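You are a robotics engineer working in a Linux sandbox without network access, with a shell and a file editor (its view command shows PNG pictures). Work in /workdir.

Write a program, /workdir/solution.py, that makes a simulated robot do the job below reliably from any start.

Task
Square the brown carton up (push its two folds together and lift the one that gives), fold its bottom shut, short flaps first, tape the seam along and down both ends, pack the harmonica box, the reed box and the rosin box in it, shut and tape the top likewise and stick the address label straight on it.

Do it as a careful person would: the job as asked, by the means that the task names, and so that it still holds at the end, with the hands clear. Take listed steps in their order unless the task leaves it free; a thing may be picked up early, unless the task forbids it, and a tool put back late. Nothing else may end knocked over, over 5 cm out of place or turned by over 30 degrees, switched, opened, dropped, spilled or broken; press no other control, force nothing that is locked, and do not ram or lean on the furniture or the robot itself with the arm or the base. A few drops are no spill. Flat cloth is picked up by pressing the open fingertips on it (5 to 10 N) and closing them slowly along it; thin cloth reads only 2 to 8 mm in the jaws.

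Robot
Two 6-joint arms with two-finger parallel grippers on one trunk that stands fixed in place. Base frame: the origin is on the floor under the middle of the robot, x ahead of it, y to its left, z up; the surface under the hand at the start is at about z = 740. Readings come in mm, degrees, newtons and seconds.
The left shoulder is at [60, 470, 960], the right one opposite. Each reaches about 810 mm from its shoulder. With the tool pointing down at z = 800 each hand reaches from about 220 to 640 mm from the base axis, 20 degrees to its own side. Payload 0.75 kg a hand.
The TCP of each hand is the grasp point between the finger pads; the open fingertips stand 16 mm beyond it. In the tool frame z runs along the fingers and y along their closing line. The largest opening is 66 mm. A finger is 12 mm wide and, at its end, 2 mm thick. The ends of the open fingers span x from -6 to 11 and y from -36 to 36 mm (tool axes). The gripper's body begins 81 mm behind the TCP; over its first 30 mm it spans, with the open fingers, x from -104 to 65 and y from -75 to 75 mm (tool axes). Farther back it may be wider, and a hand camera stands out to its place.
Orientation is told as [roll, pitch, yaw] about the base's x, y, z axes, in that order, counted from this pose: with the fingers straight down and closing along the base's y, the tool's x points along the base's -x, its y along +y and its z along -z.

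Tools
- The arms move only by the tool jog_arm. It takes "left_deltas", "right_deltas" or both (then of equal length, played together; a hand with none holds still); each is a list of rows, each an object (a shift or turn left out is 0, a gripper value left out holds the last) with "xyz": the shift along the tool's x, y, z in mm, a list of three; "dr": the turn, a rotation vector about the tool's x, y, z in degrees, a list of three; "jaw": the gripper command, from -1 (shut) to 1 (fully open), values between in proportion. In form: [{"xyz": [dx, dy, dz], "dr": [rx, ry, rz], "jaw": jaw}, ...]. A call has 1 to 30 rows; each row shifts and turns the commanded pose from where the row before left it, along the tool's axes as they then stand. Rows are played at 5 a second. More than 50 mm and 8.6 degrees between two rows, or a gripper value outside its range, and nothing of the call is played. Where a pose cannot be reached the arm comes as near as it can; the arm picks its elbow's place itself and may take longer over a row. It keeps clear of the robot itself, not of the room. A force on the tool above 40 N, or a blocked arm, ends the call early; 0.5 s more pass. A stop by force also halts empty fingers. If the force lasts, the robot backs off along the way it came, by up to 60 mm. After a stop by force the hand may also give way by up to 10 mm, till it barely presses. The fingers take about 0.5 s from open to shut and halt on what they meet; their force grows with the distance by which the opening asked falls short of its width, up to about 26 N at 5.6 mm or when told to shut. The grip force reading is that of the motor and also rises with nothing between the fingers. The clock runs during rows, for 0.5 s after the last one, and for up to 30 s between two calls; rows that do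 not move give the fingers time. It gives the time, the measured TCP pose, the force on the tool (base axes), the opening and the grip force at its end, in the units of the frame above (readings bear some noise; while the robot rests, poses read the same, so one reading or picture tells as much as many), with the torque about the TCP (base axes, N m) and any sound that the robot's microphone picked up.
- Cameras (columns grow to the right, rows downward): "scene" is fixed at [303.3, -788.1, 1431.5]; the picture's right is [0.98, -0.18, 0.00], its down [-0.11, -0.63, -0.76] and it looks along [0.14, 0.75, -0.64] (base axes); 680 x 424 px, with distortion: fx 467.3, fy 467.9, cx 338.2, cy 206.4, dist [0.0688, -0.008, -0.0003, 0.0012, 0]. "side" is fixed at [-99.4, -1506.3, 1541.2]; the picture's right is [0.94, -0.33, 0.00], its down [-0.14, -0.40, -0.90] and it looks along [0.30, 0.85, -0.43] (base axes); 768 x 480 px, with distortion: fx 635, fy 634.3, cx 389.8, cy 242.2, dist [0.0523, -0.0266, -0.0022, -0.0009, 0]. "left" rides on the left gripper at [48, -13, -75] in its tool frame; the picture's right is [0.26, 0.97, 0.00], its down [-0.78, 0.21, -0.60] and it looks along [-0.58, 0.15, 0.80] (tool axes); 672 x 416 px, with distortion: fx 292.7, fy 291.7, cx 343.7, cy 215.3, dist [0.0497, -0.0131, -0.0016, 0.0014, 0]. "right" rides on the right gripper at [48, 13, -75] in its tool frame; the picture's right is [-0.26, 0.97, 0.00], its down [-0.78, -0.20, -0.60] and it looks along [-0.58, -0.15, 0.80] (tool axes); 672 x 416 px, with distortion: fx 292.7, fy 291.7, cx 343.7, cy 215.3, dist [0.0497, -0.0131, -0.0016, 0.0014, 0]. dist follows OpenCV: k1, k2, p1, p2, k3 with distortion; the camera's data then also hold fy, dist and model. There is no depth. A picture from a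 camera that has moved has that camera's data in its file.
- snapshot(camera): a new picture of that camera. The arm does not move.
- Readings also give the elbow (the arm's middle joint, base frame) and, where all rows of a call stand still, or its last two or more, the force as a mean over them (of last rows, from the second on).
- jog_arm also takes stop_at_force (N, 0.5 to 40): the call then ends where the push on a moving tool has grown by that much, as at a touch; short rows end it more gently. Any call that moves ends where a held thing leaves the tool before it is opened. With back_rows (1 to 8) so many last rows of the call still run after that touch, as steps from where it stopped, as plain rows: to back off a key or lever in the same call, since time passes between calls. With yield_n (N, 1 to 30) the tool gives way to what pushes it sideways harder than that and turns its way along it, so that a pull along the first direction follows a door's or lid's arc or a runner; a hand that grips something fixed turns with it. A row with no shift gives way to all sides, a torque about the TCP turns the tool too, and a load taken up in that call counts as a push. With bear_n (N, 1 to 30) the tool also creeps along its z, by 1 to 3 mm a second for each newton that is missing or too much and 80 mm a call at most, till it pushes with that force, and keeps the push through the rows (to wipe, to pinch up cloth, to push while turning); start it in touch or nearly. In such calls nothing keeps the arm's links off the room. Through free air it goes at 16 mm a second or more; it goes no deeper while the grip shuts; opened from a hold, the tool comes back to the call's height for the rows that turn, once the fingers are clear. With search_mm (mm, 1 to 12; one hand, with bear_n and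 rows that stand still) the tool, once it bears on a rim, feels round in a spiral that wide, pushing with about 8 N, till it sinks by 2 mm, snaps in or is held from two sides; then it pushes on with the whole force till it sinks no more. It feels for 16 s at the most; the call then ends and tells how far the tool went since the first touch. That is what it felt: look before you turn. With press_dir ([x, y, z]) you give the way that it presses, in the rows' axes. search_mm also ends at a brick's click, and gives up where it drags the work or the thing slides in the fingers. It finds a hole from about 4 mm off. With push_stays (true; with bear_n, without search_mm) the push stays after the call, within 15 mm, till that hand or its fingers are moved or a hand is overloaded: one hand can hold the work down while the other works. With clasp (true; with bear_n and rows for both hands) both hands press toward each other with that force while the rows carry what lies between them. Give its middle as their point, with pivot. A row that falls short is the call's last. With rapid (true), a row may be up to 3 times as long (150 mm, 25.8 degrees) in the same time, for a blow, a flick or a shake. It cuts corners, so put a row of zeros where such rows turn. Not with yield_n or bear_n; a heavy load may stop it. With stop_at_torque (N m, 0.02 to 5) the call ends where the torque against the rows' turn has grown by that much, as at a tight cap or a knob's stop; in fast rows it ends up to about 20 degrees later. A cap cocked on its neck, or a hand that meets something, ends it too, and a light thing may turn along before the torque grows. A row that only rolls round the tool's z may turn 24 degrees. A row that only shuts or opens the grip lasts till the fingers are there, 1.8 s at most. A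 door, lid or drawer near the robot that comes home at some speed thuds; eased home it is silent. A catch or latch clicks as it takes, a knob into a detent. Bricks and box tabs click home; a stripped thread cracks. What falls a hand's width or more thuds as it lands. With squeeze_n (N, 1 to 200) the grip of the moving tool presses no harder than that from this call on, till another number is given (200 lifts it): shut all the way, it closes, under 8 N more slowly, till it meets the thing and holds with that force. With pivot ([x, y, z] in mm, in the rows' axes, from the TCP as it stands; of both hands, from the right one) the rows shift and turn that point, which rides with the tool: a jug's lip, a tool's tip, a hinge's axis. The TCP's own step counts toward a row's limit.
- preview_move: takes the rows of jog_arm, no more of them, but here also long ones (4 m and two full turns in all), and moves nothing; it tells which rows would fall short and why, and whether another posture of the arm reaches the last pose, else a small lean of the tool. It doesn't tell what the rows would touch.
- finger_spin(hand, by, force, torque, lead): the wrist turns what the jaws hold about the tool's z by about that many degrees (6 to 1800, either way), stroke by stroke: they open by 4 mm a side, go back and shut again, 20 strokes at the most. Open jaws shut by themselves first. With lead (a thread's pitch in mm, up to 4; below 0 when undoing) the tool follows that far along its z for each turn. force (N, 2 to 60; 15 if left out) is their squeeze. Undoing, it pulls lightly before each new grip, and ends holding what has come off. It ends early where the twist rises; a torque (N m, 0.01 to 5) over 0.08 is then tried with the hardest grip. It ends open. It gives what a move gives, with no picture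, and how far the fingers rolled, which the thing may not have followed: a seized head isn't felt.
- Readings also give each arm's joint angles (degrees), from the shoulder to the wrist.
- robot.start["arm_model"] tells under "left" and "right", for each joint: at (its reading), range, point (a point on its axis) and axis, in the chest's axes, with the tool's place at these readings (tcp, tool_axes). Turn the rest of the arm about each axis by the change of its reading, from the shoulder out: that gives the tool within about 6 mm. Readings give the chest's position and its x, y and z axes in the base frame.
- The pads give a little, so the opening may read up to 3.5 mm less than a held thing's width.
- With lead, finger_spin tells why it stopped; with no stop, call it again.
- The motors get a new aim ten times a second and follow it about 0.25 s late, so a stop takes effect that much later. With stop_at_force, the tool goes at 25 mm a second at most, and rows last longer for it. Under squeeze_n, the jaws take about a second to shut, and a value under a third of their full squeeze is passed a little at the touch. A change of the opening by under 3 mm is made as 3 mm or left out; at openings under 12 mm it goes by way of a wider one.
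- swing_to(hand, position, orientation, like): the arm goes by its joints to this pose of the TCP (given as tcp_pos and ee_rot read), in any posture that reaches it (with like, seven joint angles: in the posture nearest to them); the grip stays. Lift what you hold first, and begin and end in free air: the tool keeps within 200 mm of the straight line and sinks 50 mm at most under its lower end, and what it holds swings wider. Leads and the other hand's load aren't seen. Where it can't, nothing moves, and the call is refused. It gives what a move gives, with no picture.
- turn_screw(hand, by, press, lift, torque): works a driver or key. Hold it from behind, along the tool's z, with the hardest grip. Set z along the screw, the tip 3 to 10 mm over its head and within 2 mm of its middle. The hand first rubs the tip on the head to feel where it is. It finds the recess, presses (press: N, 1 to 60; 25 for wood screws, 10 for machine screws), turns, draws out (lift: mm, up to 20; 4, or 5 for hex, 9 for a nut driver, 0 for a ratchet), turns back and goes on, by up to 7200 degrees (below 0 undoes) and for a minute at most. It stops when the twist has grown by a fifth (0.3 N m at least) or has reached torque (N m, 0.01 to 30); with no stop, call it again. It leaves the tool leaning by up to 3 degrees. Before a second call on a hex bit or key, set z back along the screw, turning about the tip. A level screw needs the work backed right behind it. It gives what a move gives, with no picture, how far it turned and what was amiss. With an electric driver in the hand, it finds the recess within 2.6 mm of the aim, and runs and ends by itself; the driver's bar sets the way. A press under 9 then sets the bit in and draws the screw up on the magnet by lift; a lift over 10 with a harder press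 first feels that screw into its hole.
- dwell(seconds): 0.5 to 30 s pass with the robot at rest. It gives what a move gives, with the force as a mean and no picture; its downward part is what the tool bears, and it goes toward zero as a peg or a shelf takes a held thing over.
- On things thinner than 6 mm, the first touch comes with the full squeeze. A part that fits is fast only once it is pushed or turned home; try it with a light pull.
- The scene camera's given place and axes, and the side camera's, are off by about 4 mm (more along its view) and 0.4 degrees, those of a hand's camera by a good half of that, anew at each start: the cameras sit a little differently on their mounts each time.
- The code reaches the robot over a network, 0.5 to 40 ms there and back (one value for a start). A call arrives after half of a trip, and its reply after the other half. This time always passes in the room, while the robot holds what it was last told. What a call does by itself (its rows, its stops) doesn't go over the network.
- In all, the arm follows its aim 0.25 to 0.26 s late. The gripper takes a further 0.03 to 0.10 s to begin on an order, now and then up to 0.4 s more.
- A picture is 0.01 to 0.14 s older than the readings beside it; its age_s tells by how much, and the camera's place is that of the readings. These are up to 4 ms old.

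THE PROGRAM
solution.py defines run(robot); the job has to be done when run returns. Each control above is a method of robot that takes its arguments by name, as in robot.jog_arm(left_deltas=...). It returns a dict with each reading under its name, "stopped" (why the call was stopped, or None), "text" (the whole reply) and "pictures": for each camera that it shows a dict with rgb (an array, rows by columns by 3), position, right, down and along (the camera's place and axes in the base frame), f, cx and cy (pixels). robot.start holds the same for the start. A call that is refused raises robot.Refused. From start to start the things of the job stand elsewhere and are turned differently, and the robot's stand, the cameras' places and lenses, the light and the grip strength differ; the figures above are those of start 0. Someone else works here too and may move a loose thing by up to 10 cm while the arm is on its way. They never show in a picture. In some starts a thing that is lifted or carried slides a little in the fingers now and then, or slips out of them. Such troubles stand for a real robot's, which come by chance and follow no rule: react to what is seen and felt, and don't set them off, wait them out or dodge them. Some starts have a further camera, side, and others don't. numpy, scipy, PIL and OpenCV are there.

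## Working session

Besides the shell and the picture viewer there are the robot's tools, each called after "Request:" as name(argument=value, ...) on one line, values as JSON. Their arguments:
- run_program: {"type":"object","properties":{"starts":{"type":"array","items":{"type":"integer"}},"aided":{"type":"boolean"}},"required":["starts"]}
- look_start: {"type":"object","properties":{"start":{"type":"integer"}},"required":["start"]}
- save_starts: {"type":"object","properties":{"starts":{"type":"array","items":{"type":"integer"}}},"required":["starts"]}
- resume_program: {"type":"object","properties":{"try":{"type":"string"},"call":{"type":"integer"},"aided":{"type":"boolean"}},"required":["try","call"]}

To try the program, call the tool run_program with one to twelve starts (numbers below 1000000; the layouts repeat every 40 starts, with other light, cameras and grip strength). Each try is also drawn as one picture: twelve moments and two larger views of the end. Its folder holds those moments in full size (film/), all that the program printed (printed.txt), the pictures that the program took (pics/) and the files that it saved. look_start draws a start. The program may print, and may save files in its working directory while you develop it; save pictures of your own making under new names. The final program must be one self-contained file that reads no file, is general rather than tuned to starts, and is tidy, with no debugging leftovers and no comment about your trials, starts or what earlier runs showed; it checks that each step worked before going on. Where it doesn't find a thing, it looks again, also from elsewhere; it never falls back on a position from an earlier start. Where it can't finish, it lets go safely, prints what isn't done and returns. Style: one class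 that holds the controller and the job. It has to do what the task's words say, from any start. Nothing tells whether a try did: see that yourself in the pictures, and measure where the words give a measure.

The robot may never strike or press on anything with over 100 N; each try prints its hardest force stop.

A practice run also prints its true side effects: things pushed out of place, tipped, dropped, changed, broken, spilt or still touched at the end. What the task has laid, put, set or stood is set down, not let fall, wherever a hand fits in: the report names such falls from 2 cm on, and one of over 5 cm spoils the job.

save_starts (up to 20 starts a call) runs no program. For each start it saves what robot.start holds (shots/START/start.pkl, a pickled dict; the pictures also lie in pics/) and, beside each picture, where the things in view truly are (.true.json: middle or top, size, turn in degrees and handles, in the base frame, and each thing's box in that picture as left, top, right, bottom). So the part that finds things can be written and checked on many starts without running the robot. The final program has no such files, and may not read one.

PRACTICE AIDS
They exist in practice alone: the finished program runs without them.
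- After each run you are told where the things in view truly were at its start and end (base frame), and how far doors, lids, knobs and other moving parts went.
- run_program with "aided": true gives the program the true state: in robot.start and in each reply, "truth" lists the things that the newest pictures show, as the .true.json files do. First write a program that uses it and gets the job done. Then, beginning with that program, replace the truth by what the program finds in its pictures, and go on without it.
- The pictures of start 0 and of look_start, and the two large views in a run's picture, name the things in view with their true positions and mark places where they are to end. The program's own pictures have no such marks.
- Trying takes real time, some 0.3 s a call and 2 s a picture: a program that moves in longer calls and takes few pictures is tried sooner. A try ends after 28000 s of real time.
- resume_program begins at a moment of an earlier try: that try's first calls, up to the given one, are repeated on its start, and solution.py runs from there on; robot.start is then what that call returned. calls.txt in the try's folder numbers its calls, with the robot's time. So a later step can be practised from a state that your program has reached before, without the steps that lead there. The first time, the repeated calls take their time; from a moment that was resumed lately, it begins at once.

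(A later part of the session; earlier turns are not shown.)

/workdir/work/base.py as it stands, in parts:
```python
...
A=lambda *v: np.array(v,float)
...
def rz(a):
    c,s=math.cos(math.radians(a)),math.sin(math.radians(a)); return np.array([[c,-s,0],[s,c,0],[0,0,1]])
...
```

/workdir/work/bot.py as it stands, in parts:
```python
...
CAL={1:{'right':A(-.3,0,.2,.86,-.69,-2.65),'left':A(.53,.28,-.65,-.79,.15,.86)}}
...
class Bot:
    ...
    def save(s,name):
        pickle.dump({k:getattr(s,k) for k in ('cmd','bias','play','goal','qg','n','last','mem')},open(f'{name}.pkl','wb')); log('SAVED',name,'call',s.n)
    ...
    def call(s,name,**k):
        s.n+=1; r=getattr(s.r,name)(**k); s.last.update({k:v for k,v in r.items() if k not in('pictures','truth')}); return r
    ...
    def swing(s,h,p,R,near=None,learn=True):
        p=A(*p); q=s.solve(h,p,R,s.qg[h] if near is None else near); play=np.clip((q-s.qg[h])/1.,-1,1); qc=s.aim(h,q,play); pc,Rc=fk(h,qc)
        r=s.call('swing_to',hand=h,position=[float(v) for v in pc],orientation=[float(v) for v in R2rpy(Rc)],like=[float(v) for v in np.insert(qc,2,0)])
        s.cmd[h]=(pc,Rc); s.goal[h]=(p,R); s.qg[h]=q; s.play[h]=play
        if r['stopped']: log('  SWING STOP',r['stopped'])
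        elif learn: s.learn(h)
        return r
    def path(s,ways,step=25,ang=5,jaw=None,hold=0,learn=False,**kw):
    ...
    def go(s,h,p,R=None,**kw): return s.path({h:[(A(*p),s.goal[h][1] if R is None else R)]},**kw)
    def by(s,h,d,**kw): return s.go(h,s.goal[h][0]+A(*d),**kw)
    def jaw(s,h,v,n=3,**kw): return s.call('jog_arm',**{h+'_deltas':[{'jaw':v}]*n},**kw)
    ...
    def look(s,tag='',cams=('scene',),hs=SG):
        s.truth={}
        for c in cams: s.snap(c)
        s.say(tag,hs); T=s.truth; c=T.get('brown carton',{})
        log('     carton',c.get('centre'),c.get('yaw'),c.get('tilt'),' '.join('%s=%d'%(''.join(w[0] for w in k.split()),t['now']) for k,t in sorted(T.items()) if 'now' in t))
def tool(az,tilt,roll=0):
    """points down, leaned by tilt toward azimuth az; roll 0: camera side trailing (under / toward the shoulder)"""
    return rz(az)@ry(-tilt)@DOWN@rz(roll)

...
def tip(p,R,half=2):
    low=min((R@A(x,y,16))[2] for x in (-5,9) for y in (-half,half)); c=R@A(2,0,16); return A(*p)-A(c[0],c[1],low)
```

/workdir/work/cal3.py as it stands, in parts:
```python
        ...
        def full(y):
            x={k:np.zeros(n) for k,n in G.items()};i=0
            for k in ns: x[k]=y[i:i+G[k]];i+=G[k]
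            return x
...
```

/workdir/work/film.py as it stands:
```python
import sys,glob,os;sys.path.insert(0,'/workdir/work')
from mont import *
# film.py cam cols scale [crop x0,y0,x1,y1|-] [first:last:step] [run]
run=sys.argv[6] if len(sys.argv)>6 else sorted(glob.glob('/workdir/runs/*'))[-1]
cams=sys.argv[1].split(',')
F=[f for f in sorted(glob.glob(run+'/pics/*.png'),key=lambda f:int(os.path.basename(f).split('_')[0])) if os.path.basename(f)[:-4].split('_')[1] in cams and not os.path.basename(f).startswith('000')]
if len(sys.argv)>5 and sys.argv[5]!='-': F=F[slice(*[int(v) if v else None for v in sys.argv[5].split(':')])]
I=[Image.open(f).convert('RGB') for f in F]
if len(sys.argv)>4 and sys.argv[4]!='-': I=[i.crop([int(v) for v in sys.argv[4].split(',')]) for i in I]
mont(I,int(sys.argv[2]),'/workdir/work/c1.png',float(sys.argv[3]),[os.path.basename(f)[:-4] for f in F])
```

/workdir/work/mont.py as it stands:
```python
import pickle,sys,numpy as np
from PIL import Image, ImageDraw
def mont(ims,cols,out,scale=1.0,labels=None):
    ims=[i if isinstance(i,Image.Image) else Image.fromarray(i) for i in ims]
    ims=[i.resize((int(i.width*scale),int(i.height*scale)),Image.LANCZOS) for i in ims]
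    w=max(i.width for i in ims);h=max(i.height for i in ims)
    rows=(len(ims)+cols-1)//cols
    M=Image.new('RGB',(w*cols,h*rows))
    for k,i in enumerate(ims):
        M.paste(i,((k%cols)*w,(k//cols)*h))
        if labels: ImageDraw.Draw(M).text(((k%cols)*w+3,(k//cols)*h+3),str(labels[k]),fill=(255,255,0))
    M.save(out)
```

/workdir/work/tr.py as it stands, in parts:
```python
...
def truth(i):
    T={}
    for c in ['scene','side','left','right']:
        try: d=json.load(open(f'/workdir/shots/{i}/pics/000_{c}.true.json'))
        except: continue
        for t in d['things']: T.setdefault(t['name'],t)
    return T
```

```bash
cd /workdir; cat > solution.py <<'E'
import sys; sys.path.insert(0,'/workdir/work')
from bot import *
def run(robot):
    b=Bot(robot,CAL[1],'/workdir/runs/011_start1/s1.pkl'); C=('scene','side')
    pl,RL=b.goal['left']; pr,RR=b.goal['right']
    b.path({'left':[(pl+A(-14,-10,0),RL)],'right':[(pr+A(-6,26,3),RR)]},step=5)
    def W(a):
        f=np.interp(a,[0,8,25,130],[1,1,.3,.3]); r=171-26*f; t=math.radians(a); R=tool(np.interp(a,[10,45],[65,80]),np.interp(a,[10,50],[35,45]))
        return (pl+A(-14,-10,0)*f,RL),(tip((390-6*f,-285-171*math.cos(t)+26*f*math.cos(t/2),739.5+171*math.sin(t)-26*f*math.sin(t/2)),R),R)
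    for a0,a1 in [(1,20),(20,45),(45,60)]:
        w=[W(a) for a in np.linspace(a0,a1,8)[1:]]
        b.path({'left':[x[0] for x in w],'right':[x[1] for x in w]},step=8); b.look('a%d'%a1,C)
    w=[W(a) for a in np.linspace(60,25,6)[1:]]
    b.path({'left':[x[0] for x in w],'right':[x[1] for x in w]},step=12); b.look('back25',C)
    b.by('right',(0,-25,10),step=8); b.look('free',C)
    b.go('left',pl+A(0,20,60)); b.look('free',C)
    b.save('s2')
E
```

```text
(no output)
```

Request:
resume_program(try="011_start1", call=10, aided=true)

```text
start 1: the program ran to its end; ended at 29 s after 19 calls; force stops 0; side effects: none; picture: runs/013_start1/film.png
truly, at the start (base frame, mm): brown carton middle [390.0, -165.0, 742.0], turned -90.0 degrees; harmonica box middle [274.0, 33.0, 755.0], turned 102.0 degrees; brown carton inside top [345.0, -165.0, 828.0], turned -90.0 degrees; reed box middle [369.0, 109.0, 753.0], turned -75.0 degrees; rosin box middle [513.0, 178.0, 754.0], turned 156.0 degrees; address label middle [520.0, 70.0, 815.0], turned -90.0 degrees; brown carton back wall middle [390.0, -335.0, 752.0], turned to 178.0 degrees (shut 90.0, open 0.0); brown carton back top flap middle [484.0, -335.0, 752.0], turned to 0.0 degrees (shut 90.0, open 0.0); brown carton front top flap middle [484.0, -165.0, 742.0], turned to 0.0 degrees (shut 90.0, open 0.0); brown carton left wall middle [390.0, -130.0, 749.0], turned to 2.0 degrees (shut 90.0, open 0.0); brown carton left top flap middle [480.0, -130.0, 749.0], turned to 0.0 degrees (shut 90.0, open 0.0); brown carton back bottom flap middle [296.0, -335.0, 752.0], turned to 0.0 degrees (shut 90.0, open 0.0); brown carton front bottom flap middle [296.0, -165.0, 742.0], turned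 to 0.0 degrees (shut 90.0, open 0.0); brown carton left bottom flap middle [300.0, -130.0, 749.0], turned to 0.0 degrees (shut 90.0, open 0.0); label feeder middle [546.0, 70.0, 777.0], turned -90.0 degrees; blue tape gun middle [414.0, -586.0, 769.0], turned 10.0 degrees
truly, at the end (base frame, mm): brown carton middle [394.0, -164.0, 742.0], turned -89.0 degrees; harmonica box middle [274.0, 33.0, 755.0], turned 102.0 degrees; brown carton inside top [350.0, -165.0, 828.0], turned -89.0 degrees; reed box middle [369.0, 109.0, 753.0], turned -75.0 degrees; rosin box middle [513.0, 178.0, 754.0], turned 156.0 degrees; address label middle [520.0, 70.0, 815.0], turned -90.0 degrees; brown carton left wall middle [394.0, -126.0, 766.0], turned to 14.2 degrees (shut 90.0, open 0.0); brown carton right wall middle [396.0, -367.0, 763.0], turned to 14.2 degrees (shut 90.0, open 0.0); blue tape gun middle [414.0, -586.0, 769.0], turned 10.0 degrees; brown carton back wall middle [396.0, -329.0, 787.0], turned to 165.8 degrees (shut 90.0, open 0.0); brown carton right bottom flap middle [306.0, -368.0, 763.0], turned to -0.0 degrees (shut 90.0, open 0.0); brown carton left bottom flap middle [304.0, -127.0, 766.0], turned to 0.0 degrees (shut 90.0, open 0.0); brown carton left top flap middle [484.0, -125.0, 766.0], turned to 0.0 degrees (shut 90.0, open 0.0); brown carton right top flap middle [486.0, -366.0, 763.0], turned to -0.0 degrees (shut 90.0, open 0.0); brown carton back bottom flap middle [302.0, -330.0, 787.0], turned to 0.0 degrees (shut 90.0, open 0.0); brown carton back top flap middle [490.0, -328.0, 787.0], turned to 0.0 degrees (shut 90.0, open 0.0)
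truly, parts that move: brown carton back wall turns from 90 (shut) to 0 (open) degrees: 178 at the start, 118.2 to 178 on the way, 165.8 at the end; brown carton back top flap turns from 90 (shut) to 0 (open) degrees: 0 at the start, 0 to 0 on the way, 0 at the end; brown carton front top flap turns from 90 (shut) to 0 (open) degrees: 0 at the start, 0 to 0 on the way, 0 at the end; brown carton left wall turns from 90 (shut) to 0 (open) degrees: 2 at the start, 2 to 61.8 on the way, 14.2 at the end; brown carton left top flap turns from 90 (shut) to 0 (open) degrees: 0 at the start, 0 to 0 on the way, 0 at the end; brown carton back bottom flap turns from 90 (shut) to 0 (open) degrees: 0 at the start, 0 to 0 on the way, 0 at the end; brown carton front bottom flap turns from 90 (shut) to 0 (open) degrees: 0 at the start, 0 to 0 on the way, 0 at the end; brown carton left bottom flap turns from 90 (shut) to 0 (open) degrees: 0 at the start, 0 to 0 on the way, 0 at the end
```

```bash
cd /workdir; work/lg; python3 work/film.py side 3 0.8 160,40,680,400
```

```text
a20 #14 t=18 L p[390.5 -33.8 753. ] e[10.4  5.3  0.7] F[0.7, 3.4, 4.1] g0.0 R p[ 389.  -452.3  815.6] e[  4.9 -11.9   1.7] F[0.3, -4.9, -3.6] g0.0
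     carton [392.0, -164.0, 742.0] -90.0 0 bbf=0 bw=158 fbf=0 lbf=0 ltf=0 lw=21 rbf=0 rtf=0 rw=21
a45 #17 t=22 L p[390.6 -33.5 753. ] e[7.6 3.6 0.8] F[-3.4, 6.0, 3.7] g0.0 R p[ 389.1 -415.1  876.1] e[ 2.6 -7.   0.9] F[0.3, -3.7, -3.1] g0.0
     carton [393.0, -164.0, 743.0] -90.0 0 bbf=0 bw=134 fbf=0 ftf=0 lbf=0 ltf=0 lw=45 rbf=0 rtf=0 rw=45
a60 #20 t=24 L p[390.6 -33.5 753. ] e[7.6 3.6 0.8] F[-3.0, 5.7, 4.5] g0.0 R p[ 388.6 -378.1  903. ] e[ 2.1 -4.6  1.7] F[3.4, -4.2, -0.9] g0.0
     carton [394.0, -165.0, 742.0] -89.0 0 bbf=0 bw=118 fbf=0 ftf=0 lbf=0 ltf=0 lw=61 rbf=0 rtf=0 rw=61
back25 #23 t=26 L p[390.7 -33.5 753. ] e[7.7 3.6 0.8] F[-2.8, 5.3, 4.4] g0.0 R p[ 387.1 -446.7  829.4] e[ 1.6 -6.3  1.2] F[1.3, -3.7, 4.9] g0.0
     carton [394.0, -164.0, 742.0] -89.0 0 bbf=0 bw=153 fbf=0 lbf=0 ltf=0 lw=26 rbf=0 rtf=0 rw=26
free #26 t=28 L p[390.5 -33.8 753. ] e[7.5 3.3 0.8] F[-1.9, 2.9, 3.5] g0.0 R p[ 386.  -464.4  838.7] e[0.4 1.  0.5] F[-0.2, 1.2, -4.2] g0.0
     carton [394.0, -164.0, 742.0] -89.0 0 bw=165 fbf=0 ftf=0 lbf=0 ltf=0 lw=14 rbf=0 rtf=0 rw=14
free #29 t=29 L p[389.  -13.5 808.7] e[ 1.7  0.5 -3.6] F[4.6, -6.8, -4.4] g0.0 R p[ 385.9 -464.6  838.9] e[0.4 0.8 0.7] F[0.1, 0.8, -4.3] g0.0
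     carton [394.0, -164.0, 742.0] -89.0 0 bbf=0 btf=0 bw=165 lbf=0 ltf=0 lw=14 rbf=0 rtf=0 rw=14
SAVED s2 call 29
```

View /workdir/work/c1.png

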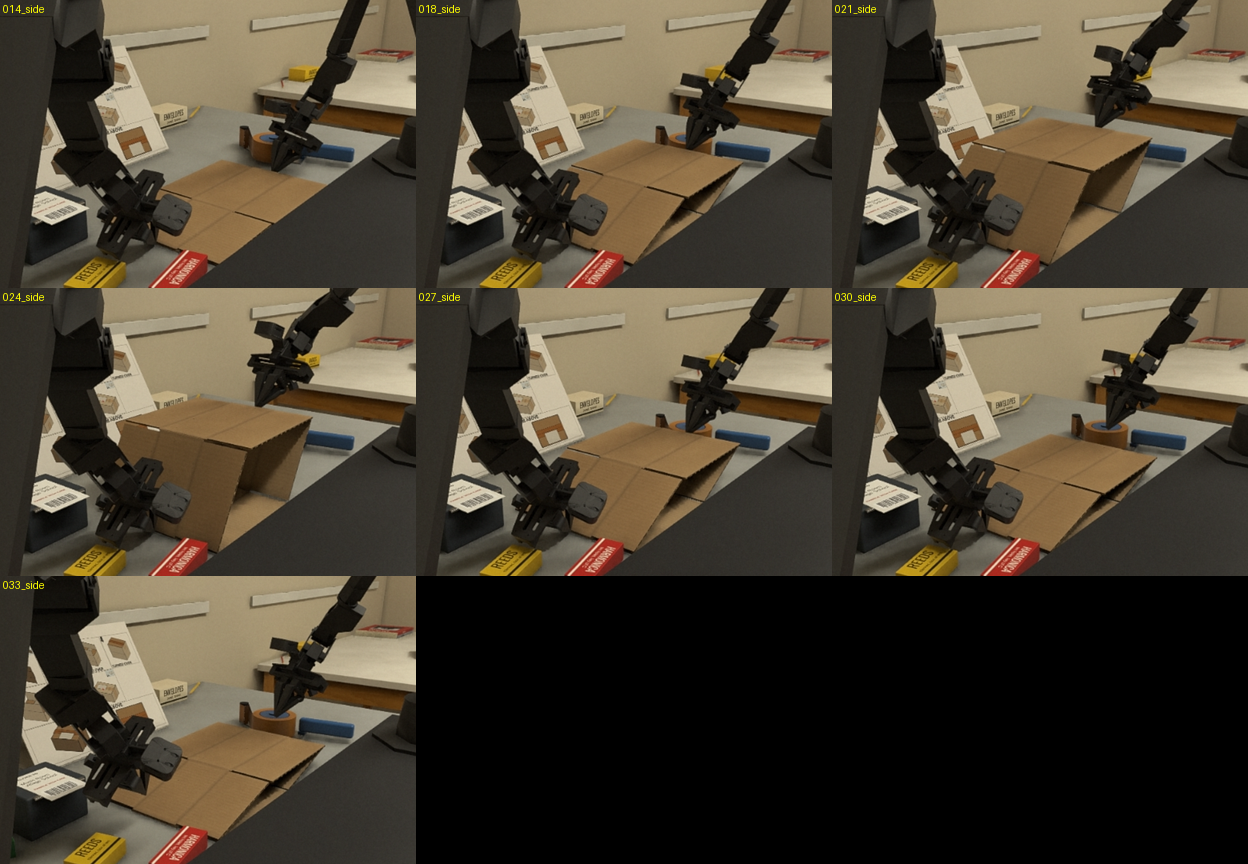

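```bash
cd /workdir; cat > solution.py <<'E'
import sys; sys.path.insert(0,'/workdir/work')
from bot import *
def run(robot):
    b=Bot(robot,CAL[1],'/workdir/runs/013_start1/s2.pkl'); C=('scene','side')
    X=394; g=25; R=tool(90,45,90)
    def V(a,pre):
        t=math.radians(a); c=A(X,-284-173*math.cos(t),744+173*math.sin(t)); u=math.radians(max(a,45)); s=g*.707/math.sin(u)
        L=c+s*A(0,math.cos(u),-math.sin(u)); mid=L+g/2*A(0,.707,.707)
        return mid-R[:,2]*16+pre*A(0,math.cos(t/2),-math.sin(t/2))*A(1,1,.6),R
    b.by('right',(0,-10,60)); 
    RL=tool(-85,35,90); RL=b.goal['left'][1]
    b.jaw('right',-1+2*g/66)
    p,_=V(14,0); b.swing('right',p+A(0,-30,50),R); b.go('right',p+A(0,-30,14)); b.go('right',p+A(0,0,6),step=8)
    b.go('left',(387,-20,770)); b.go('left',(387,-24,752.3),step=6); b.go('left',(385,-37,752.3),step=6)
    b.look('in',C)
    for a0,a1 in [(14,45),(45,80)]:
        b.path({'right':[V(a,np.interp(a,[14,60,80],[6,8,8])) for a in np.linspace(a0,a1,8)[1:]]},step=10); b.look('a%d'%a1,C)
    b.save('s3')
    b.by('left',(0,40,10),step=10); b.look('leftoff',C)
    b.by('left',(0,130,130)); 
    for a0,a1 in [(80,100),(100,120),(120,135),(135,100),(100,90),(90,80)]:
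        b.path({'right':[V(a,np.interp(a,[80,100],[8,5])) for a in np.linspace(a0,a1,5)[1:]]},step=10); b.look('a%d'%a1,C)
    b.by('right',(0,-30,40),step=10); b.look('free',C)
    b.call('dwell',seconds=20); b.look('dwell',C)
    b.save('s4')
E
```

```text
(no output)
```

Request:
resume_program(try="013_start1", call=29, aided=true)

```text
start 1: the program ran to its end; ended at 85 s after 44 calls; force stops 0; side effects: none; picture: runs/014_start1/film.png
truly, at the start (base frame, mm): brown carton middle [390.0, -165.0, 742.0], turned -90.0 degrees; harmonica box middle [274.0, 33.0, 755.0], turned 102.0 degrees; brown carton inside top [345.0, -165.0, 828.0], turned -90.0 degrees; reed box middle [369.0, 109.0, 753.0], turned -75.0 degrees; rosin box middle [513.0, 178.0, 754.0], turned 156.0 degrees; address label middle [520.0, 70.0, 815.0], turned -90.0 degrees; brown carton back wall middle [390.0, -335.0, 752.0], turned to 178.0 degrees (shut 90.0, open 0.0); brown carton back top flap middle [484.0, -335.0, 752.0], turned to 0.0 degrees (shut 90.0, open 0.0); brown carton front top flap middle [484.0, -165.0, 742.0], turned to 0.0 degrees (shut 90.0, open 0.0); brown carton left wall middle [390.0, -130.0, 749.0], turned to 2.0 degrees (shut 90.0, open 0.0); brown carton left top flap middle [480.0, -130.0, 749.0], turned to 0.0 degrees (shut 90.0, open 0.0); brown carton back bottom flap middle [296.0, -335.0, 752.0], turned to 0.0 degrees (shut 90.0, open 0.0); brown carton front bottom flap middle [296.0, -165.0, 742.0], turned to 0.0 degrees (shut 90.0, open 0.0); brown carton left bottom flap middle [300.0, -130.0, 749.0], turned to 0.0 degrees (shut 90.0, open 0.0); label feeder middle [546.0, 70.0, 777.0], turned -90.0 degrees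; blue tape gun middle [414.0, -586.0, 769.0], turned 10.0 degrees
truly, at the end (base frame, mm): brown carton middle [389.0, -153.0, 742.0], turned -91.0 degrees; harmonica box middle [274.0, 70.0, 755.0], turned 95.0 degrees; reed box middle [369.0, 109.0, 753.0], turned -75.0 degrees; rosin box middle [513.0, 178.0, 754.0], turned 156.0 degrees; address label middle [520.0, 70.0, 815.0], turned -90.0 degrees; brown carton back wall middle [388.0, -207.0, 906.0], turned to 108.7 degrees (shut 90.0, open 0.0); brown carton right wall middle [386.0, -302.0, 824.0], turned to 71.3 degrees (shut 90.0, open 0.0); brown carton back top flap middle [482.0, -210.0, 907.0], turned to -1.2 degrees (shut 90.0, open 0.0); brown carton right top flap middle [476.0, -304.0, 823.0], turned to -0.0 degrees (shut 90.0, open 0.0); brown carton back bottom flap middle [294.0, -205.0, 906.0], turned to 0.0 degrees (shut 90.0, open 0.0); brown carton right bottom flap middle [296.0, -300.0, 823.0], turned to -0.0 degrees (shut 90.0, open 0.0); brown carton left wall middle [391.0, -59.0, 825.0], turned to 71.3 degrees (shut 90.0, open 0.0); label feeder middle [546.0, 70.0, 777.0], turned -90.0 degrees; brown carton left bottom flap middle [301.0, -57.0, 825.0], turned to 1.3 degrees (shut 90.0, open 0.0); brown carton left top flap middle [481.0, -65.0, 823.0], turned to 6.1 degrees (shut 90.0, open 0.0); brown carton front top flap middle [483.0, -155.0, 742.0], turned to 0.2 degrees (shut 90.0, open 0.0)
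truly, parts that move: brown carton back wall turns from 90 (shut) to 0 (open) degrees: 178 at the start, 45 to 178 on the way, 108.7 at the end; brown carton back top flap turns from 90 (shut) to 0 (open) degrees: 0 at the start, -5.8 to 0 on the way, -1.2 at the end; brown carton front top flap turns from 90 (shut) to 0 (open) degrees: 0 at the start, 0 to 0.5 on the way, 0.2 at the end; brown carton left wall turns from 90 (shut) to 0 (open) degrees: 2 at the start, 2 to 135 on the way, 71.3 at the end; brown carton left top flap turns from 90 (shut) to 0 (open) degrees: 0 at the start, 0 to 18.9 on the way, 6.1 at the end; brown carton back bottom flap turns from 90 (shut) to 0 (open) degrees: 0 at the start, 0 to 0 on the way, 0 at the end; brown carton front bottom flap turns from 90 (shut) to 0 (open) degrees: 0 at the start, 0 to 0.3 on the way, 0.3 at the end; brown carton left bottom flap turns from 90 (shut) to 0 (open) degrees: 0 at the start, 0 to 1.3 on the way, 1.3 at the end
```

```bash
cd /workdir; work/lg; python3 work/film.py side 4 0.6 160,40,680,400
```

```text
in #39 t=40 L p[389.6 -33.3 752.8] e[4.6 3.7 0.5] F[-5.3, 9.5, 4.1] g0.0 R p[ 394.4 -437.4  794.2] e[ 0.4 -0.7 -0.1] F[1.7, -2.7, 5.0] g25.2
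     carton [395.0, -163.0, 742.0] -90.0 0 bbf=0 btf=0 bw=164 lbf=0 ltf=0 lw=15 rbf=0 rtf=0 rw=15
a45 #42 t=43 L p[390.1 -33.8 752.8] e[5.1 3.2 0.5] F[-5.3, 11.4, 5.5] g0.0 R p[ 396.  -395.2  868.3] e[  2.  -10.9   1.2] F[3.0, -8.0, -0.4] g26.9
     carton [396.0, -164.0, 742.0] -89.0 0 bbf=0 btf=0 bw=135 fbf=0 lbf=0 ltf=0 lw=44 rbf=0 rtf=0 rw=44
   STOP stopped in row 14 (right hand): the held thing left the tool; the commanded pose is now the measured one
a80 #45 t=47 L p[390.3 -34.  752.9] e[5.3 3.  0.6] F[1.2, -0.9, 0.6] g0.0 R p[ 397.5 -310.7  918.5] e[0. 0. 0.] F[-0.4, -0.2, 1.0] g24.6
     carton [397.0, -166.0, 742.0] -89.0 0 bbf=0 btf=0 bw=96 fbf=0 lbf=0 ltf=0 lw=83 rbf=0 rtf=0 rw=83
SAVED s3 call 45
leftoff #48 t=49 L p[391.2   8.9 761. ] e[ 6.2  5.9 -1.3] F[6.0, -6.4, -5.1] g0.0 R p[ 397.6 -310.9  918.7] e[ 0.1 -0.2  0.1] F[0.0, 0.5, 0.2] g24.6
     carton [394.0, -123.0, 748.0] -88.0 3 bbf=0 btf=0 bw=116 fbf=0 lbf=0 ltf=0 lw=63 rbf=0 rtf=0 rw=63
a100 #52 t=53 L p[390.2 139.9 896.2] e[5.2 6.9 3.9] F[5.5, -3.6, -2.5] g0.0 R p[ 396.2 -258.2  919.6] e[ 2.2 -1.9  5.1] F[-6.3, -2.9, 1.1] g24.8
     carton [393.0, -114.0, 742.0] -88.0 0 bbf=0 btf=0 bw=96 lbf=0 ltf=2 lw=83 rbf=0 rtf=0 rw=83
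a120 #55 t=55 L p[390.  140.1 896.3] e[5.  7.1 4. ] F[5.2, -2.8, -1.7] g0.0 R p[ 399.3 -203.5  912.3] e[ 5.3  4.2 18.6] F[-4.7, -4.9, 13.6] g26.9
     carton [395.0, -114.0, 742.0] -88.0 0 bbf=0 btf=-2 bw=76 lbf=1 ltf=18 lw=103 rbf=0 rtf=0 rw=103
a135 #58 t=57 L p[389.9 140.2 896.3] e[4.9 7.2 4. ] F[4.7, -2.2, -3.0] g0.0 R p[ 397.3 -179.5  875. ] e[3.3 0.4 9. ] F[-6.8, -5.5, 6.2] g24.4
     carton [389.0, -154.0, 748.0] -91.0 3 btf=-5 bw=45 fbf=0 ftf=0 lbf=1 ltf=9 lw=135 rbf=0 rtf=0 rw=135
a100 #61 t=60 L p[389.8 140.4 896.4] e[4.8 7.4 4.1] F[3.6, -2.5, -2.3] g0.0 R p[ 395.1 -254.7  920.3] e[1.1 1.6 5.8] F[5.4, 2.2, -1.1] g24.6
     carton [389.0, -153.0, 742.0] -91.0 0 bbf=0 btf=-1 bw=81 lbf=1 ltf=6 lw=98 rbf=0 rtf=0 rw=98
a90 #64 t=61 L p[389.7 140.8 896.3] e[4.7 7.8 4. ] F[3.3, -2.7, -2.1] g0.0 R p[ 394.8 -280.6  922.9] e[0.8 1.3 6.2] F[6.4, 2.0, -1.9] g24.6
     carton [389.0, -153.0, 742.0] -91.0 0 bbf=0 btf=-1 bw=90 lbf=1 ltf=6 lw=89 rbf=0 rtf=0 rw=89
a80 #67 t=63 L p[389.7 140.9 896.4] e[4.7 7.9 4.1] F[4.1, -1.8, -2.1] g0.0 R p[ 394.5 -305.7  920.1] e[0.5 1.6 6.3] F[4.1, 1.3, -0.1] g24.6
     carton [389.0, -153.0, 742.0] -91.0 0 bbf=0 btf=-1 bw=99 lbf=1 ltf=6 lw=80 rbf=0 rtf=0 rw=80
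free #70 t=64 L p[389.6 141.  896.5] e[4.6 8.  4.2] F[4.0, -2.9, -2.0] g0.0 R p[ 395.6 -335.1  959.1] e[1.6 2.1 5.3] F[0.6, 0.2, -4.3] g24.6
     carton [389.0, -153.0, 742.0] -91.0 0 bbf=0 btf=-1 bw=108 lbf=1 ltf=6 lw=71 rbf=0 rtf=0 rw=71
dwell #73 t=85 L p[389.2 141.5 897.5] e[4.2 8.5 5.2] F[1.8, -1.5, -0.9] g0.0 R p[ 396.7 -336.1  962.7] e[2.7 1.1 8.9] F[1.5, 0.4, -1.6] g24.6
     carton [389.0, -153.0, 742.0] -91.0 0 bbf=0 btf=-1 bw=108 lbf=1 ltf=6 lw=71 rbf=0 rtf=0 rw=71
SAVED s4 call 73
```

View /workdir/work/c1.png

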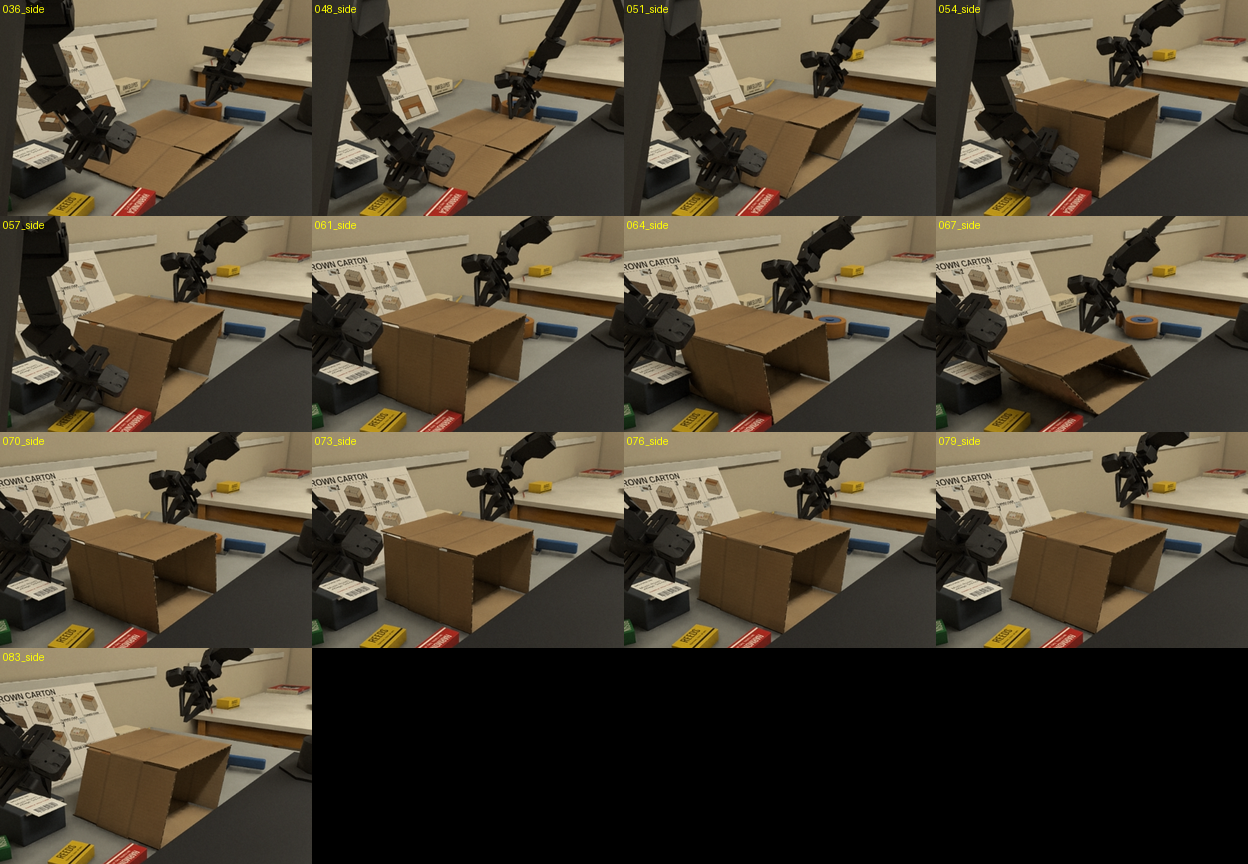

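```bash
cd /workdir
cat > solution.py <<'E'
import sys; sys.path.insert(0,'/workdir/work')
from bot import *
def run(robot):
    b=Bot(robot,CAL[1],'/workdir/runs/014_start1/s3.pkl'); C=('scene',)
    X=397; g=25; R=tool(90,45,90)
    def V(a,pre):
        t=math.radians(a); c=A(X,-286-173*math.cos(t),744+173*math.sin(t)); u=math.radians(max(a,45)); s=g*.707/math.sin(u)
        L=c+s*A(0,math.cos(u),-math.sin(u)); mid=L+g/2*A(0,.707,.707)
        return mid-R[:,2]*16+pre*A(0,math.cos(t/2),-math.sin(t/2))*A(1,1,.6),R
    for w in (0,5,30,60):
        while w>0: b.call('dwell',seconds=min(w,30)); w-=30
        b.look('held',C)
        b.path({'right':[V(a,-1) for a in np.linspace(80,20,8)]},step=20); b.look('free',C)
        b.path({'right':[V(a,np.interp(a,[20,80],[0,3])) for a in np.linspace(20,81,8)]},step=20)
E
```

```text
(no output)
```

Request:
resume_program(try="014_start1", call=45, aided=true)

```text
start 1: the program ran to its end; ended at 173 s after 20 calls; force stops 0; side effects: post carton right is still touched; post carton left is still touched; picture: runs/015_start1/film.png
truly, at the start (base frame, mm): brown carton middle [390.0, -165.0, 742.0], turned -90.0 degrees; harmonica box middle [274.0, 33.0, 755.0], turned 102.0 degrees; brown carton inside top [345.0, -165.0, 828.0], turned -90.0 degrees; reed box middle [369.0, 109.0, 753.0], turned -75.0 degrees; rosin box middle [513.0, 178.0, 754.0], turned 156.0 degrees; address label middle [520.0, 70.0, 815.0], turned -90.0 degrees; brown carton back wall middle [390.0, -335.0, 752.0], turned to 178.0 degrees (shut 90.0, open 0.0); brown carton back top flap middle [484.0, -335.0, 752.0], turned to 0.0 degrees (shut 90.0, open 0.0); brown carton front top flap middle [484.0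, -165.0, 742.0], turned to 0.0 degrees (shut 90.0, open 0.0); brown carton left wall middle [390.0, -130.0, 749.0], turned to 2.0 degrees (shut 90.0, open 0.0); brown carton left top flap middle [480.0, -130.0, 749.0], turned to 0.0 degrees (shut 90.0, open 0.0); brown carton back bottom flap middle [296.0, -335.0, 752.0], turned to 0.0 degrees (shut 90.0, open 0.0); brown carton front bottom flap middle [296.0, -165.0, 742.0], turned to 0.0 degrees (shut 90.0, open 0.0); brown carton left bottom flap middle [300.0, -130.0, 749.0], turned to 0.0 degrees (shut 90.0, open 0.0); label feeder middle [546.0, 70.0, 777.0], turned -90.0 degrees; blue tape gun middle [414.0, -586.0, 769.0], turned 10.0 degrees
truly, at the end (base frame, mm): brown carton middle [398.0, -165.0, 743.0], turned -89.0 degrees; harmonica box middle [274.0, 33.0, 755.0], turned 102.0 degrees; brown carton inside top [354.0, -165.0, 830.0], turned -89.0 degrees; reed box middle [369.0, 109.0, 753.0], turned -75.0 degrees; rosin box middle [513.0, 178.0, 754.0], turned 156.0 degrees; address label middle [520.0, 70.0, 815.0], turned -90.0 degrees; brown carton left wall middle [397.0, -55.0, 829.0], turned to 81.7 degrees (shut 90.0, open 0.0); brown carton right wall middle [400.0, -299.0, 830.0], turned to 81.7 degrees (shut 90.0, open 0.0); brown carton left bottom flap middle [307.0, -56.0, 829.0], turned to 0.0 degrees (shut 90.0, open 0.0); brown carton left top flap middle [487.0, -54.0, 828.0], turned to 0.0 degrees (shut 90.0, open 0.0); brown carton back wall middle [399.0, -188.0, 915.0], turned to 98.3 degrees (shut 90.0, open 0.0); brown carton right bottom flap middle [310.0, -299.0, 830.0], turned to -0.0 degrees (shut 90.0, open 0.0); brown carton right top flap middle [490.0, -298.0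, 829.0], turned to -0.0 degrees (shut 90.0, open 0.0); brown carton back bottom flap middle [305.0, -189.0, 916.0], turned to 0.0 degrees (shut 90.0, open 0.0); brown carton back top flap middle [493.0, -187.0, 914.0], turned to 0.0 degrees (shut 90.0, open 0.0); brown carton front bottom flap middle [304.0, -166.0, 744.0], turned to 0.1 degrees (shut 90.0, open 0.0)
truly, parts that move: brown carton back wall turns from 90 (shut) to 0 (open) degrees: 178 at the start, 96.7 to 178 on the way, 98.3 at the end; brown carton back top flap turns from 90 (shut) to 0 (open) degrees: 0 at the start, 0 to 0 on the way, 0 at the end; brown carton front top flap turns from 90 (shut) to 0 (open) degrees: 0 at the start, 0 to 0 on the way, 0 at the end; brown carton left wall turns from 90 (shut) to 0 (open) degrees: 2 at the start, 2 to 83.3 on the way, 81.7 at the end; brown carton left top flap turns from 90 (shut) to 0 (open) degrees: 0 at the start, 0 to 0 on the way, 0 at the end; brown carton back bottom flap turns from 90 (shut) to 0 (open) degrees: 0 at the start, 0 to 0 on the way, 0 at the end; brown carton front bottom flap turns from 90 (shut) to 0 (open) degrees: 0 at the start, 0 to 0.1 on the way, 0.1 at the end; brown carton left bottom flap turns from 90 (shut) to 0 (open) degrees: 0 at the start, 0 to 0 on the way, 0 at the end
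```

```bash
cd /workdir; work/lg
```

```text
held #46 t=47 L p[390.3 -34.  752.9] e[5.3 3.  0.6] F[1.2, -0.9, 0.6] g0.0 R p[ 397.5 -310.7  918.5] e[0. 0. 0.] F[-0.4, -0.2, 1.0] g24.6
     carton [397.0, -166.0, 742.0] -89.0 0 bbf=0 btf=0 bw=96 fbf=0 lbf=0 ltf=0 lw=83 rbf=0 rtf=0 rw=83
free #48 t=51 L p[390.3 -33.9 752.9] e[5.3 3.1 0.6] F[1.1, -2.3, 0.3] g0.0 R p[ 399.9 -432.6  812.6] e[2.9 1.8 6.9] F[-5.4, -0.2, 3.6] g24.6
     carton [398.0, -164.0, 742.0] -89.0 0 bbf=0 btf=0 bw=158 lbf=0 ltf=0 lw=21 rbf=0 rtf=0 rw=21
held #51 t=60 L p[390.3 -33.8 752.9] e[5.3 3.2 0.6] F[1.4, -2.2, -1.2] g0.0 R p[ 400.1 -312.7  924.4] e[ 3.1 -2.2  8.2] F[1.2, -2.2, -3.2] g24.4
     carton [398.0, -165.0, 746.0] -89.0 2 bbf=0 btf=0 bw=99 fbf=0 lbf=0 ltf=0 lw=80 rbf=0 rtf=0 rw=80
free #53 t=64 L p[390.4 -33.7 752.9] e[5.4 3.3 0.6] F[0.7, -0.2, 0.6] g0.0 R p[ 401.2 -433.8  812.2] e[4.2 0.6 6.5] F[-4.5, 0.7, 2.6] g23.7
     carton [398.0, -164.0, 742.0] -89.0 0 bbf=0 btf=0 bw=158 lbf=0 ltf=0 lw=21 rbf=0 rtf=0 rw=21
held #56 t=98 L p[390.3 -33.6 752.9] e[5.3 3.4 0.6] F[0.9, 0.1, 0.0] g0.0 R p[ 401.  -310.6  925.3] e[ 4.  -0.1  9.1] F[0.8, -1.5, -2.1] g23.9
     carton [399.0, -165.0, 746.0] -89.0 2 bbf=0 btf=0 bw=98 fbf=0 lbf=0 ltf=0 lw=81 rbf=0 rtf=0 rw=81
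free #58 t=101 L p[390.4 -33.5 752.9] e[5.4 3.5 0.6] F[0.1, 0.7, 1.1] g0.0 R p[ 400.7 -434.   811.9] e[3.7 0.4 6.2] F[-3.5, 0.7, 3.7] g23.5
     carton [398.0, -163.0, 742.0] -89.0 0 bbf=0 btf=0 bw=158 lbf=0 ltf=0 lw=21 rbf=0 rtf=0 rw=21
held #62 t=166 L p[390.6 -33.5 752.9] e[5.6 3.5 0.6] F[0.1, 0.2, -0.1] g0.0 R p[ 402.2 -310.1  928.2] e[ 5.2  0.4 12.1] F[-0.3, -0.9, -0.3] g25.2
     carton [399.0, -165.0, 745.0] -88.0 1 bbf=0 btf=0 bw=98 fbf=0 lbf=0 ltf=0 lw=81 rbf=0 rtf=0 rw=81
free #64 t=170 L p[390.6 -33.5 752.9] e[5.6 3.5 0.6] F[-1.0, 0.2, -0.1] g0.0 R p[ 399.1 -432.3  813.2] e[2.1 2.1 7.5] F[-4.9, 0.9, 2.5] g25.0
     carton [398.0, -163.0, 742.0] -89.0 0 bbf=0 btf=0 bw=158 lbf=0 ltf=0 lw=22 rbf=0 rtf=0 rw=22
```

```bash
cd /workdir; cat > solution.py <<'E'
import sys; sys.path.insert(0,'/workdir/work')
from bot import *
def run(robot):
    b=Bot(robot,CAL[1],'/workdir/runs/014_start1/s3.pkl'); C=('scene',)
    X=397; g=25; R=tool(90,45,90)
    def V(a,pre,up=0):
        t=math.radians(a); c=A(X,-286-173*math.cos(t),744+173*math.sin(t)); u=math.radians(max(a,45)); s=g*.707/math.sin(u)
        L=c+s*A(0,math.cos(u),-math.sin(u)); mid=L+g/2*A(0,.707,.707)
        return mid-R[:,2]*16+pre*A(0,math.cos(t/2),-math.sin(t/2))*A(1,1,.6)+A(0,0,up),R
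    for w in (0,5,30,60):
        while w>0: b.call('dwell',seconds=min(w,30)); w-=30
        b.look('held',C)
        b.path({'right':[V(a,-25,10) for a in np.linspace(70,35,4)]},step=20); b.look('free',C); a0=b.truth['left wall']['now'] if 'left wall' in b.truth else 180-b.truth['back wall']['now']
        b.path({'right':[V(a0,-15,5)]+[V(a,3,-4) for a in np.linspace(a0,82,8)]},step=20)
E
```

```text
(no output)
```

Request:
resume_program(try="014_start1", call=45, aided=true)

```text
start 1: the program ran to its end; ended at 168 s after 20 calls; force stops 2, the hardest at 48 N; side effects: post gun is still touched; picture: runs/016_start1/film.png
truly, at the start (base frame, mm): brown carton middle [390.0, -165.0, 742.0], turned -90.0 degrees; harmonica box middle [274.0, 33.0, 755.0], turned 102.0 degrees; brown carton inside top [345.0, -165.0, 828.0], turned -90.0 degrees; reed box middle [369.0, 109.0, 753.0], turned -75.0 degrees; rosin box middle [513.0, 178.0, 754.0], turned 156.0 degrees; address label middle [520.0, 70.0, 815.0], turned -90.0 degrees; brown carton back wall middle [390.0, -335.0, 752.0], turned to 178.0 degrees (shut 90.0, open 0.0); brown carton back top flap middle [484.0, -335.0, 752.0], turned to 0.0 degrees (shut 90.0, open 0.0); brown carton front top flap middle [484.0, -165.0, 742.0], turned to 0.0 degrees (shut 90.0, open 0.0); brown carton left wall middle [390.0, -130.0, 749.0], turned to 2.0 degrees (shut 90.0, open 0.0); brown carton left top flap middle [480.0, -130.0, 749.0], turned to 0.0 degrees (shut 90.0, open 0.0); brown carton back bottom flap middle [296.0, -335.0, 752.0], turned to 0.0 degrees (shut 90.0, open 0.0); brown carton front bottom flap middle [296.0, -165.0, 742.0], turned to 0.0 degrees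 (shut 90.0, open 0.0); brown carton left bottom flap middle [300.0, -130.0, 749.0], turned to 0.0 degrees (shut 90.0, open 0.0); label feeder middle [546.0, 70.0, 777.0], turned -90.0 degrees; blue tape gun middle [414.0, -586.0, 769.0], turned 10.0 degrees
truly, at the end (base frame, mm): brown carton middle [396.0, -164.0, 742.0], turned -89.0 degrees; harmonica box middle [274.0, 33.0, 755.0], turned 102.0 degrees; brown carton inside top [351.0, -165.0, 828.0], turned -89.0 degrees; reed box middle [369.0, 109.0, 753.0], turned -75.0 degrees; rosin box middle [513.0, 178.0, 754.0], turned 156.0 degrees; address label middle [520.0, 70.0, 815.0], turned -90.0 degrees; brown carton left wall middle [395.0, -128.0, 757.0], turned to 8.0 degrees (shut 90.0, open 0.0); brown carton right wall middle [400.0, -368.0, 754.0], turned to 8.0 degrees (shut 90.0, open 0.0); brown carton left bottom flap middle [305.0, -130.0, 757.0], turned to -0.0 degrees (shut 90.0, open 0.0); brown carton right top flap middle [490.0, -367.0, 754.0], turned to -0.1 degrees (shut 90.0, open 0.0); brown carton back wall middle [399.0, -332.0, 769.0], turned to 172.0 degrees (shut 90.0, open 0.0); brown carton left top flap middle [485.0, -126.0, 757.0], turned to 0.0 degrees (shut 90.0, open 0.0); blue tape gun middle [430.0, -588.0, 769.0], turned 9.0 degrees; brown carton right bottom flap middle [310.0, -370.0, 754.0], turned to -0.0 degrees (shut 90.0, open 0.0); brown carton back top flap middle [493.0, -330.0, 769.0], turned to 0.0 degrees (shut 90.0, open 0.0); brown carton front bottom flap middle [302.0, -166.0, 742.0], turned to 0.1 degrees (shut 90.0, open 0.0)
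truly, parts that move: brown carton back wall turns from 90 (shut) to 0 (open) degrees: 178 at the start, 96.8 to 178 on the way, 172 at the end; brown carton back top flap turns from 90 (shut) to 0 (open) degrees: 0 at the start, 0 to 0 on the way, 0 at the end; brown carton front top flap turns from 90 (shut) to 0 (open) degrees: 0 at the start, 0 to 0.5 on the way, 0.4 at the end; brown carton left wall turns from 90 (shut) to 0 (open) degrees: 2 at the start, 2 to 83.2 on the way, 8 at the end; brown carton left top flap turns from 90 (shut) to 0 (open) degrees: 0 at the start, 0 to 0 on the way, 0 at the end; brown carton back bottom flap turns from 90 (shut) to 0 (open) degrees: 0 at the start, 0 to 0 on the way, 0 at the end; brown carton front bottom flap turns from 90 (shut) to 0 (open) degrees: 0 at the start, 0 to 0.1 on the way, 0.1 at the end; brown carton left bottom flap turns from 90 (shut) to 0 (open) degrees: 0 at the start, 0 to 0 on the way, -0 at the end
```

```bash
cd /workdir; work/lg
```

```text
held #46 t=47 L p[390.3 -34.  752.9] e[5.3 3.  0.6] F[1.2, -0.9, 0.6] g0.0 R p[ 397.5 -310.7  918.5] e[0. 0. 0.] F[-0.4, -0.2, 1.0] g24.6
     carton [397.0, -166.0, 742.0] -89.0 0 bbf=0 btf=0 bw=96 fbf=0 ftf=0 lbf=0 ltf=0 lw=83 rbf=0 rtf=0 rw=83
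free #48 t=50 L p[390.2 -34.1 753. ] e[5.2 2.9 0.7] F[1.2, -2.6, 0.1] g0.0 R p[ 399.8 -433.6  866.2] e[2.8 2.7 6. ] F[-5.6, 0.9, 2.2] g24.6
     carton [397.0, -166.0, 742.0] -89.0 0 bbf=0 btf=0 bw=159 fbf=0 lbf=0 ltf=0 lw=21 rbf=0 rtf=0 rw=21
held #51 t=60 L p[390.2 -34.  752.9] e[5.2 3.  0.6] F[1.3, -2.2, -1.1] g0.0 R p[ 399.3 -305.8  920. ] e[2.3 2.  7.3] F[2.4, -0.4, -2.8] g24.6
     carton [397.0, -164.0, 742.0] -89.0 0 bbf=0 btf=0 bw=165 fbf=0 ftf=0 lbf=0 ltf=0 lw=15 rtf=0 rw=15
free #53 t=62 L p[390.1 -33.9 752.9] e[5.1 3.1 0.6] F[0.8, -0.8, 0.3] g0.0 R p[ 400.9 -434.3  866. ] e[3.9 2.  5.8] F[-4.7, 2.2, 1.1] g24.6
     carton [397.0, -164.0, 742.0] -89.0 0 bbf=0 btf=0 bw=165 fbf=0 lbf=0 ltf=0 lw=15 rbf=0 rtf=0 rw=15
held #56 t=97 L p[390.  -33.8 752.9] e[5.  3.2 0.6] F[0.9, 0.0, 0.0] g0.0 R p[ 400.4 -304.9  922.5] e[3.4 2.9 9.9] F[0.9, -0.2, -2.4] g24.6
     carton [396.0, -164.0, 742.0] -89.0 0 bbf=0 btf=0 bw=171 fbf=0 ftf=0 lbf=0 ltf=0 lw=8 rw=8
free #58 t=100 L p[390.  -33.8 752.9] e[5.  3.2 0.6] F[0.2, 0.1, 0.7] g0.0 R p[ 399.  -435.1  865.1] e[2.  1.2 4.9] F[-4.2, 2.1, 2.1] g24.6
     carton [396.0, -164.0, 742.0] -89.0 0 bbf=0 bw=171 fbf=0 ftf=0 lbf=0 ltf=0 lw=8 rbf=0 rtf=0 rw=8
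   STOP stopped in row 8 (right hand): the force on the tool passed its limit at 46 N (the readings are from after the stop); the commanded pose is now the measured one
held #62 t=163 L p[389.9 -33.8 752.9] e[4.9 3.2 0.6] F[0.1, -0.3, 0.4] g0.0 R p[ 410.1 -450.6  795.2] e[ 0.3 -2.8  0.9] F[1.6, -0.7, 1.3] g24.6
     carton [396.0, -164.0, 742.0] -89.0 0 bbf=0 btf=0 bw=172 lbf=0 ltf=0 lw=8 rbf=0 rtf=0 rw=8
free #64 t=166 L p[389.9 -33.8 752.9] e[4.9 3.2 0.6] F[0.7, -0.2, -0.9] g0.0 R p[ 397.6 -437.6  866.2] e[ 0.6 -1.2  6. ] F[-4.5, 1.4, 0.6] g24.6
     carton [396.0, -164.0, 742.0] -89.0 0 bbf=0 bw=172 fbf=0 ftf=0 lbf=0 ltf=0 lw=8 rbf=0 rtf=0 rw=8
   STOP stopped in row 8 (right hand): the force on the tool passed its limit at 48 N (the readings are from after the stop); the commanded pose is now the measured one
```

```bash
cd /workdir
cat > work/maps.py <<'E'
import sys; sys.path.insert(0,'/workdir/work')
from base import *; from tr import truth
S=.26; W,H=310,215
M=np.full((H*5,W*4,3),255,np.uint8)
def P(k,x,y): return (int((k%4)*W+(400-y)*S),int((k//4)*H+(800-x)*S))
o=int(sys.argv[1])
for k in range(20):
    T=truth(k+o)
    def rect(c,yaw,x0,x1,y0,y1,col,f=1):
        R=rz(yaw)[:2,:2]; pts=[P(k,*(A(*c[:2])+R@A(x,y))) for x,y in((x0,y0),(x1,y0),(x1,y1),(x0,y1))]
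        cv2.fillPoly(M,[np.array(pts)],col) if f else cv2.polylines(M,[np.array(pts)],True,col)
    cv2.rectangle(M,P(k,800,400),P(k,-20,-790),(200,200,200)); cv2.line(M,P(k,190,400),P(k,190,-790),(0,0,0))
    for x in (300,400,500,600,700): cv2.line(M,P(k,x,400),P(k,x,-790),(235,235,235))
    cv2.line(M,P(k,800,0),P(k,0,0),(220,220,220)); cv2.circle(M,P(k,60,-470),4,(0,0,0),-1)
    c=T.get('brown carton')
    if c: rect(c['centre'],c['yaw'],-120,290,-137,137,(120,170,210)); rect(c['centre'],c['yaw'],-120,50,-50,50,(80,120,160),0); rect(c['centre'],c['yaw'],50,290,-50,50,(80,120,160),0)
    for n,col in (('label feeder',(60,60,60)),('address label',(200,200,255)),('harmonica box',(0,0,220)),('reed box',(0,200,230)),('rosin box',(0,150,0))):
        t=T.get(n)
        if t: rect(t['centre'],t['yaw'],-t['size'][0]/2,t['size'][0]/2,-t['size'][1]/2,t['size'][1]/2,col)
    t=T.get('blue tape gun')
    if t: rect(t['centre'],t['yaw'],-153,-23,-27,-6,(220,80,0)); rect(t['centre'],t['yaw'],-15,153,-62,62,(0,100,200))
    cv2.putText(M,str(k+o),P(k,740,390),0,.5,(0,0,0))
cv2.imwrite(f'/workdir/work/m{1+o//20}.png',M)
E
python3 work/maps.py 0; python3 work/maps.py 20
```

```text
(no output)
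```

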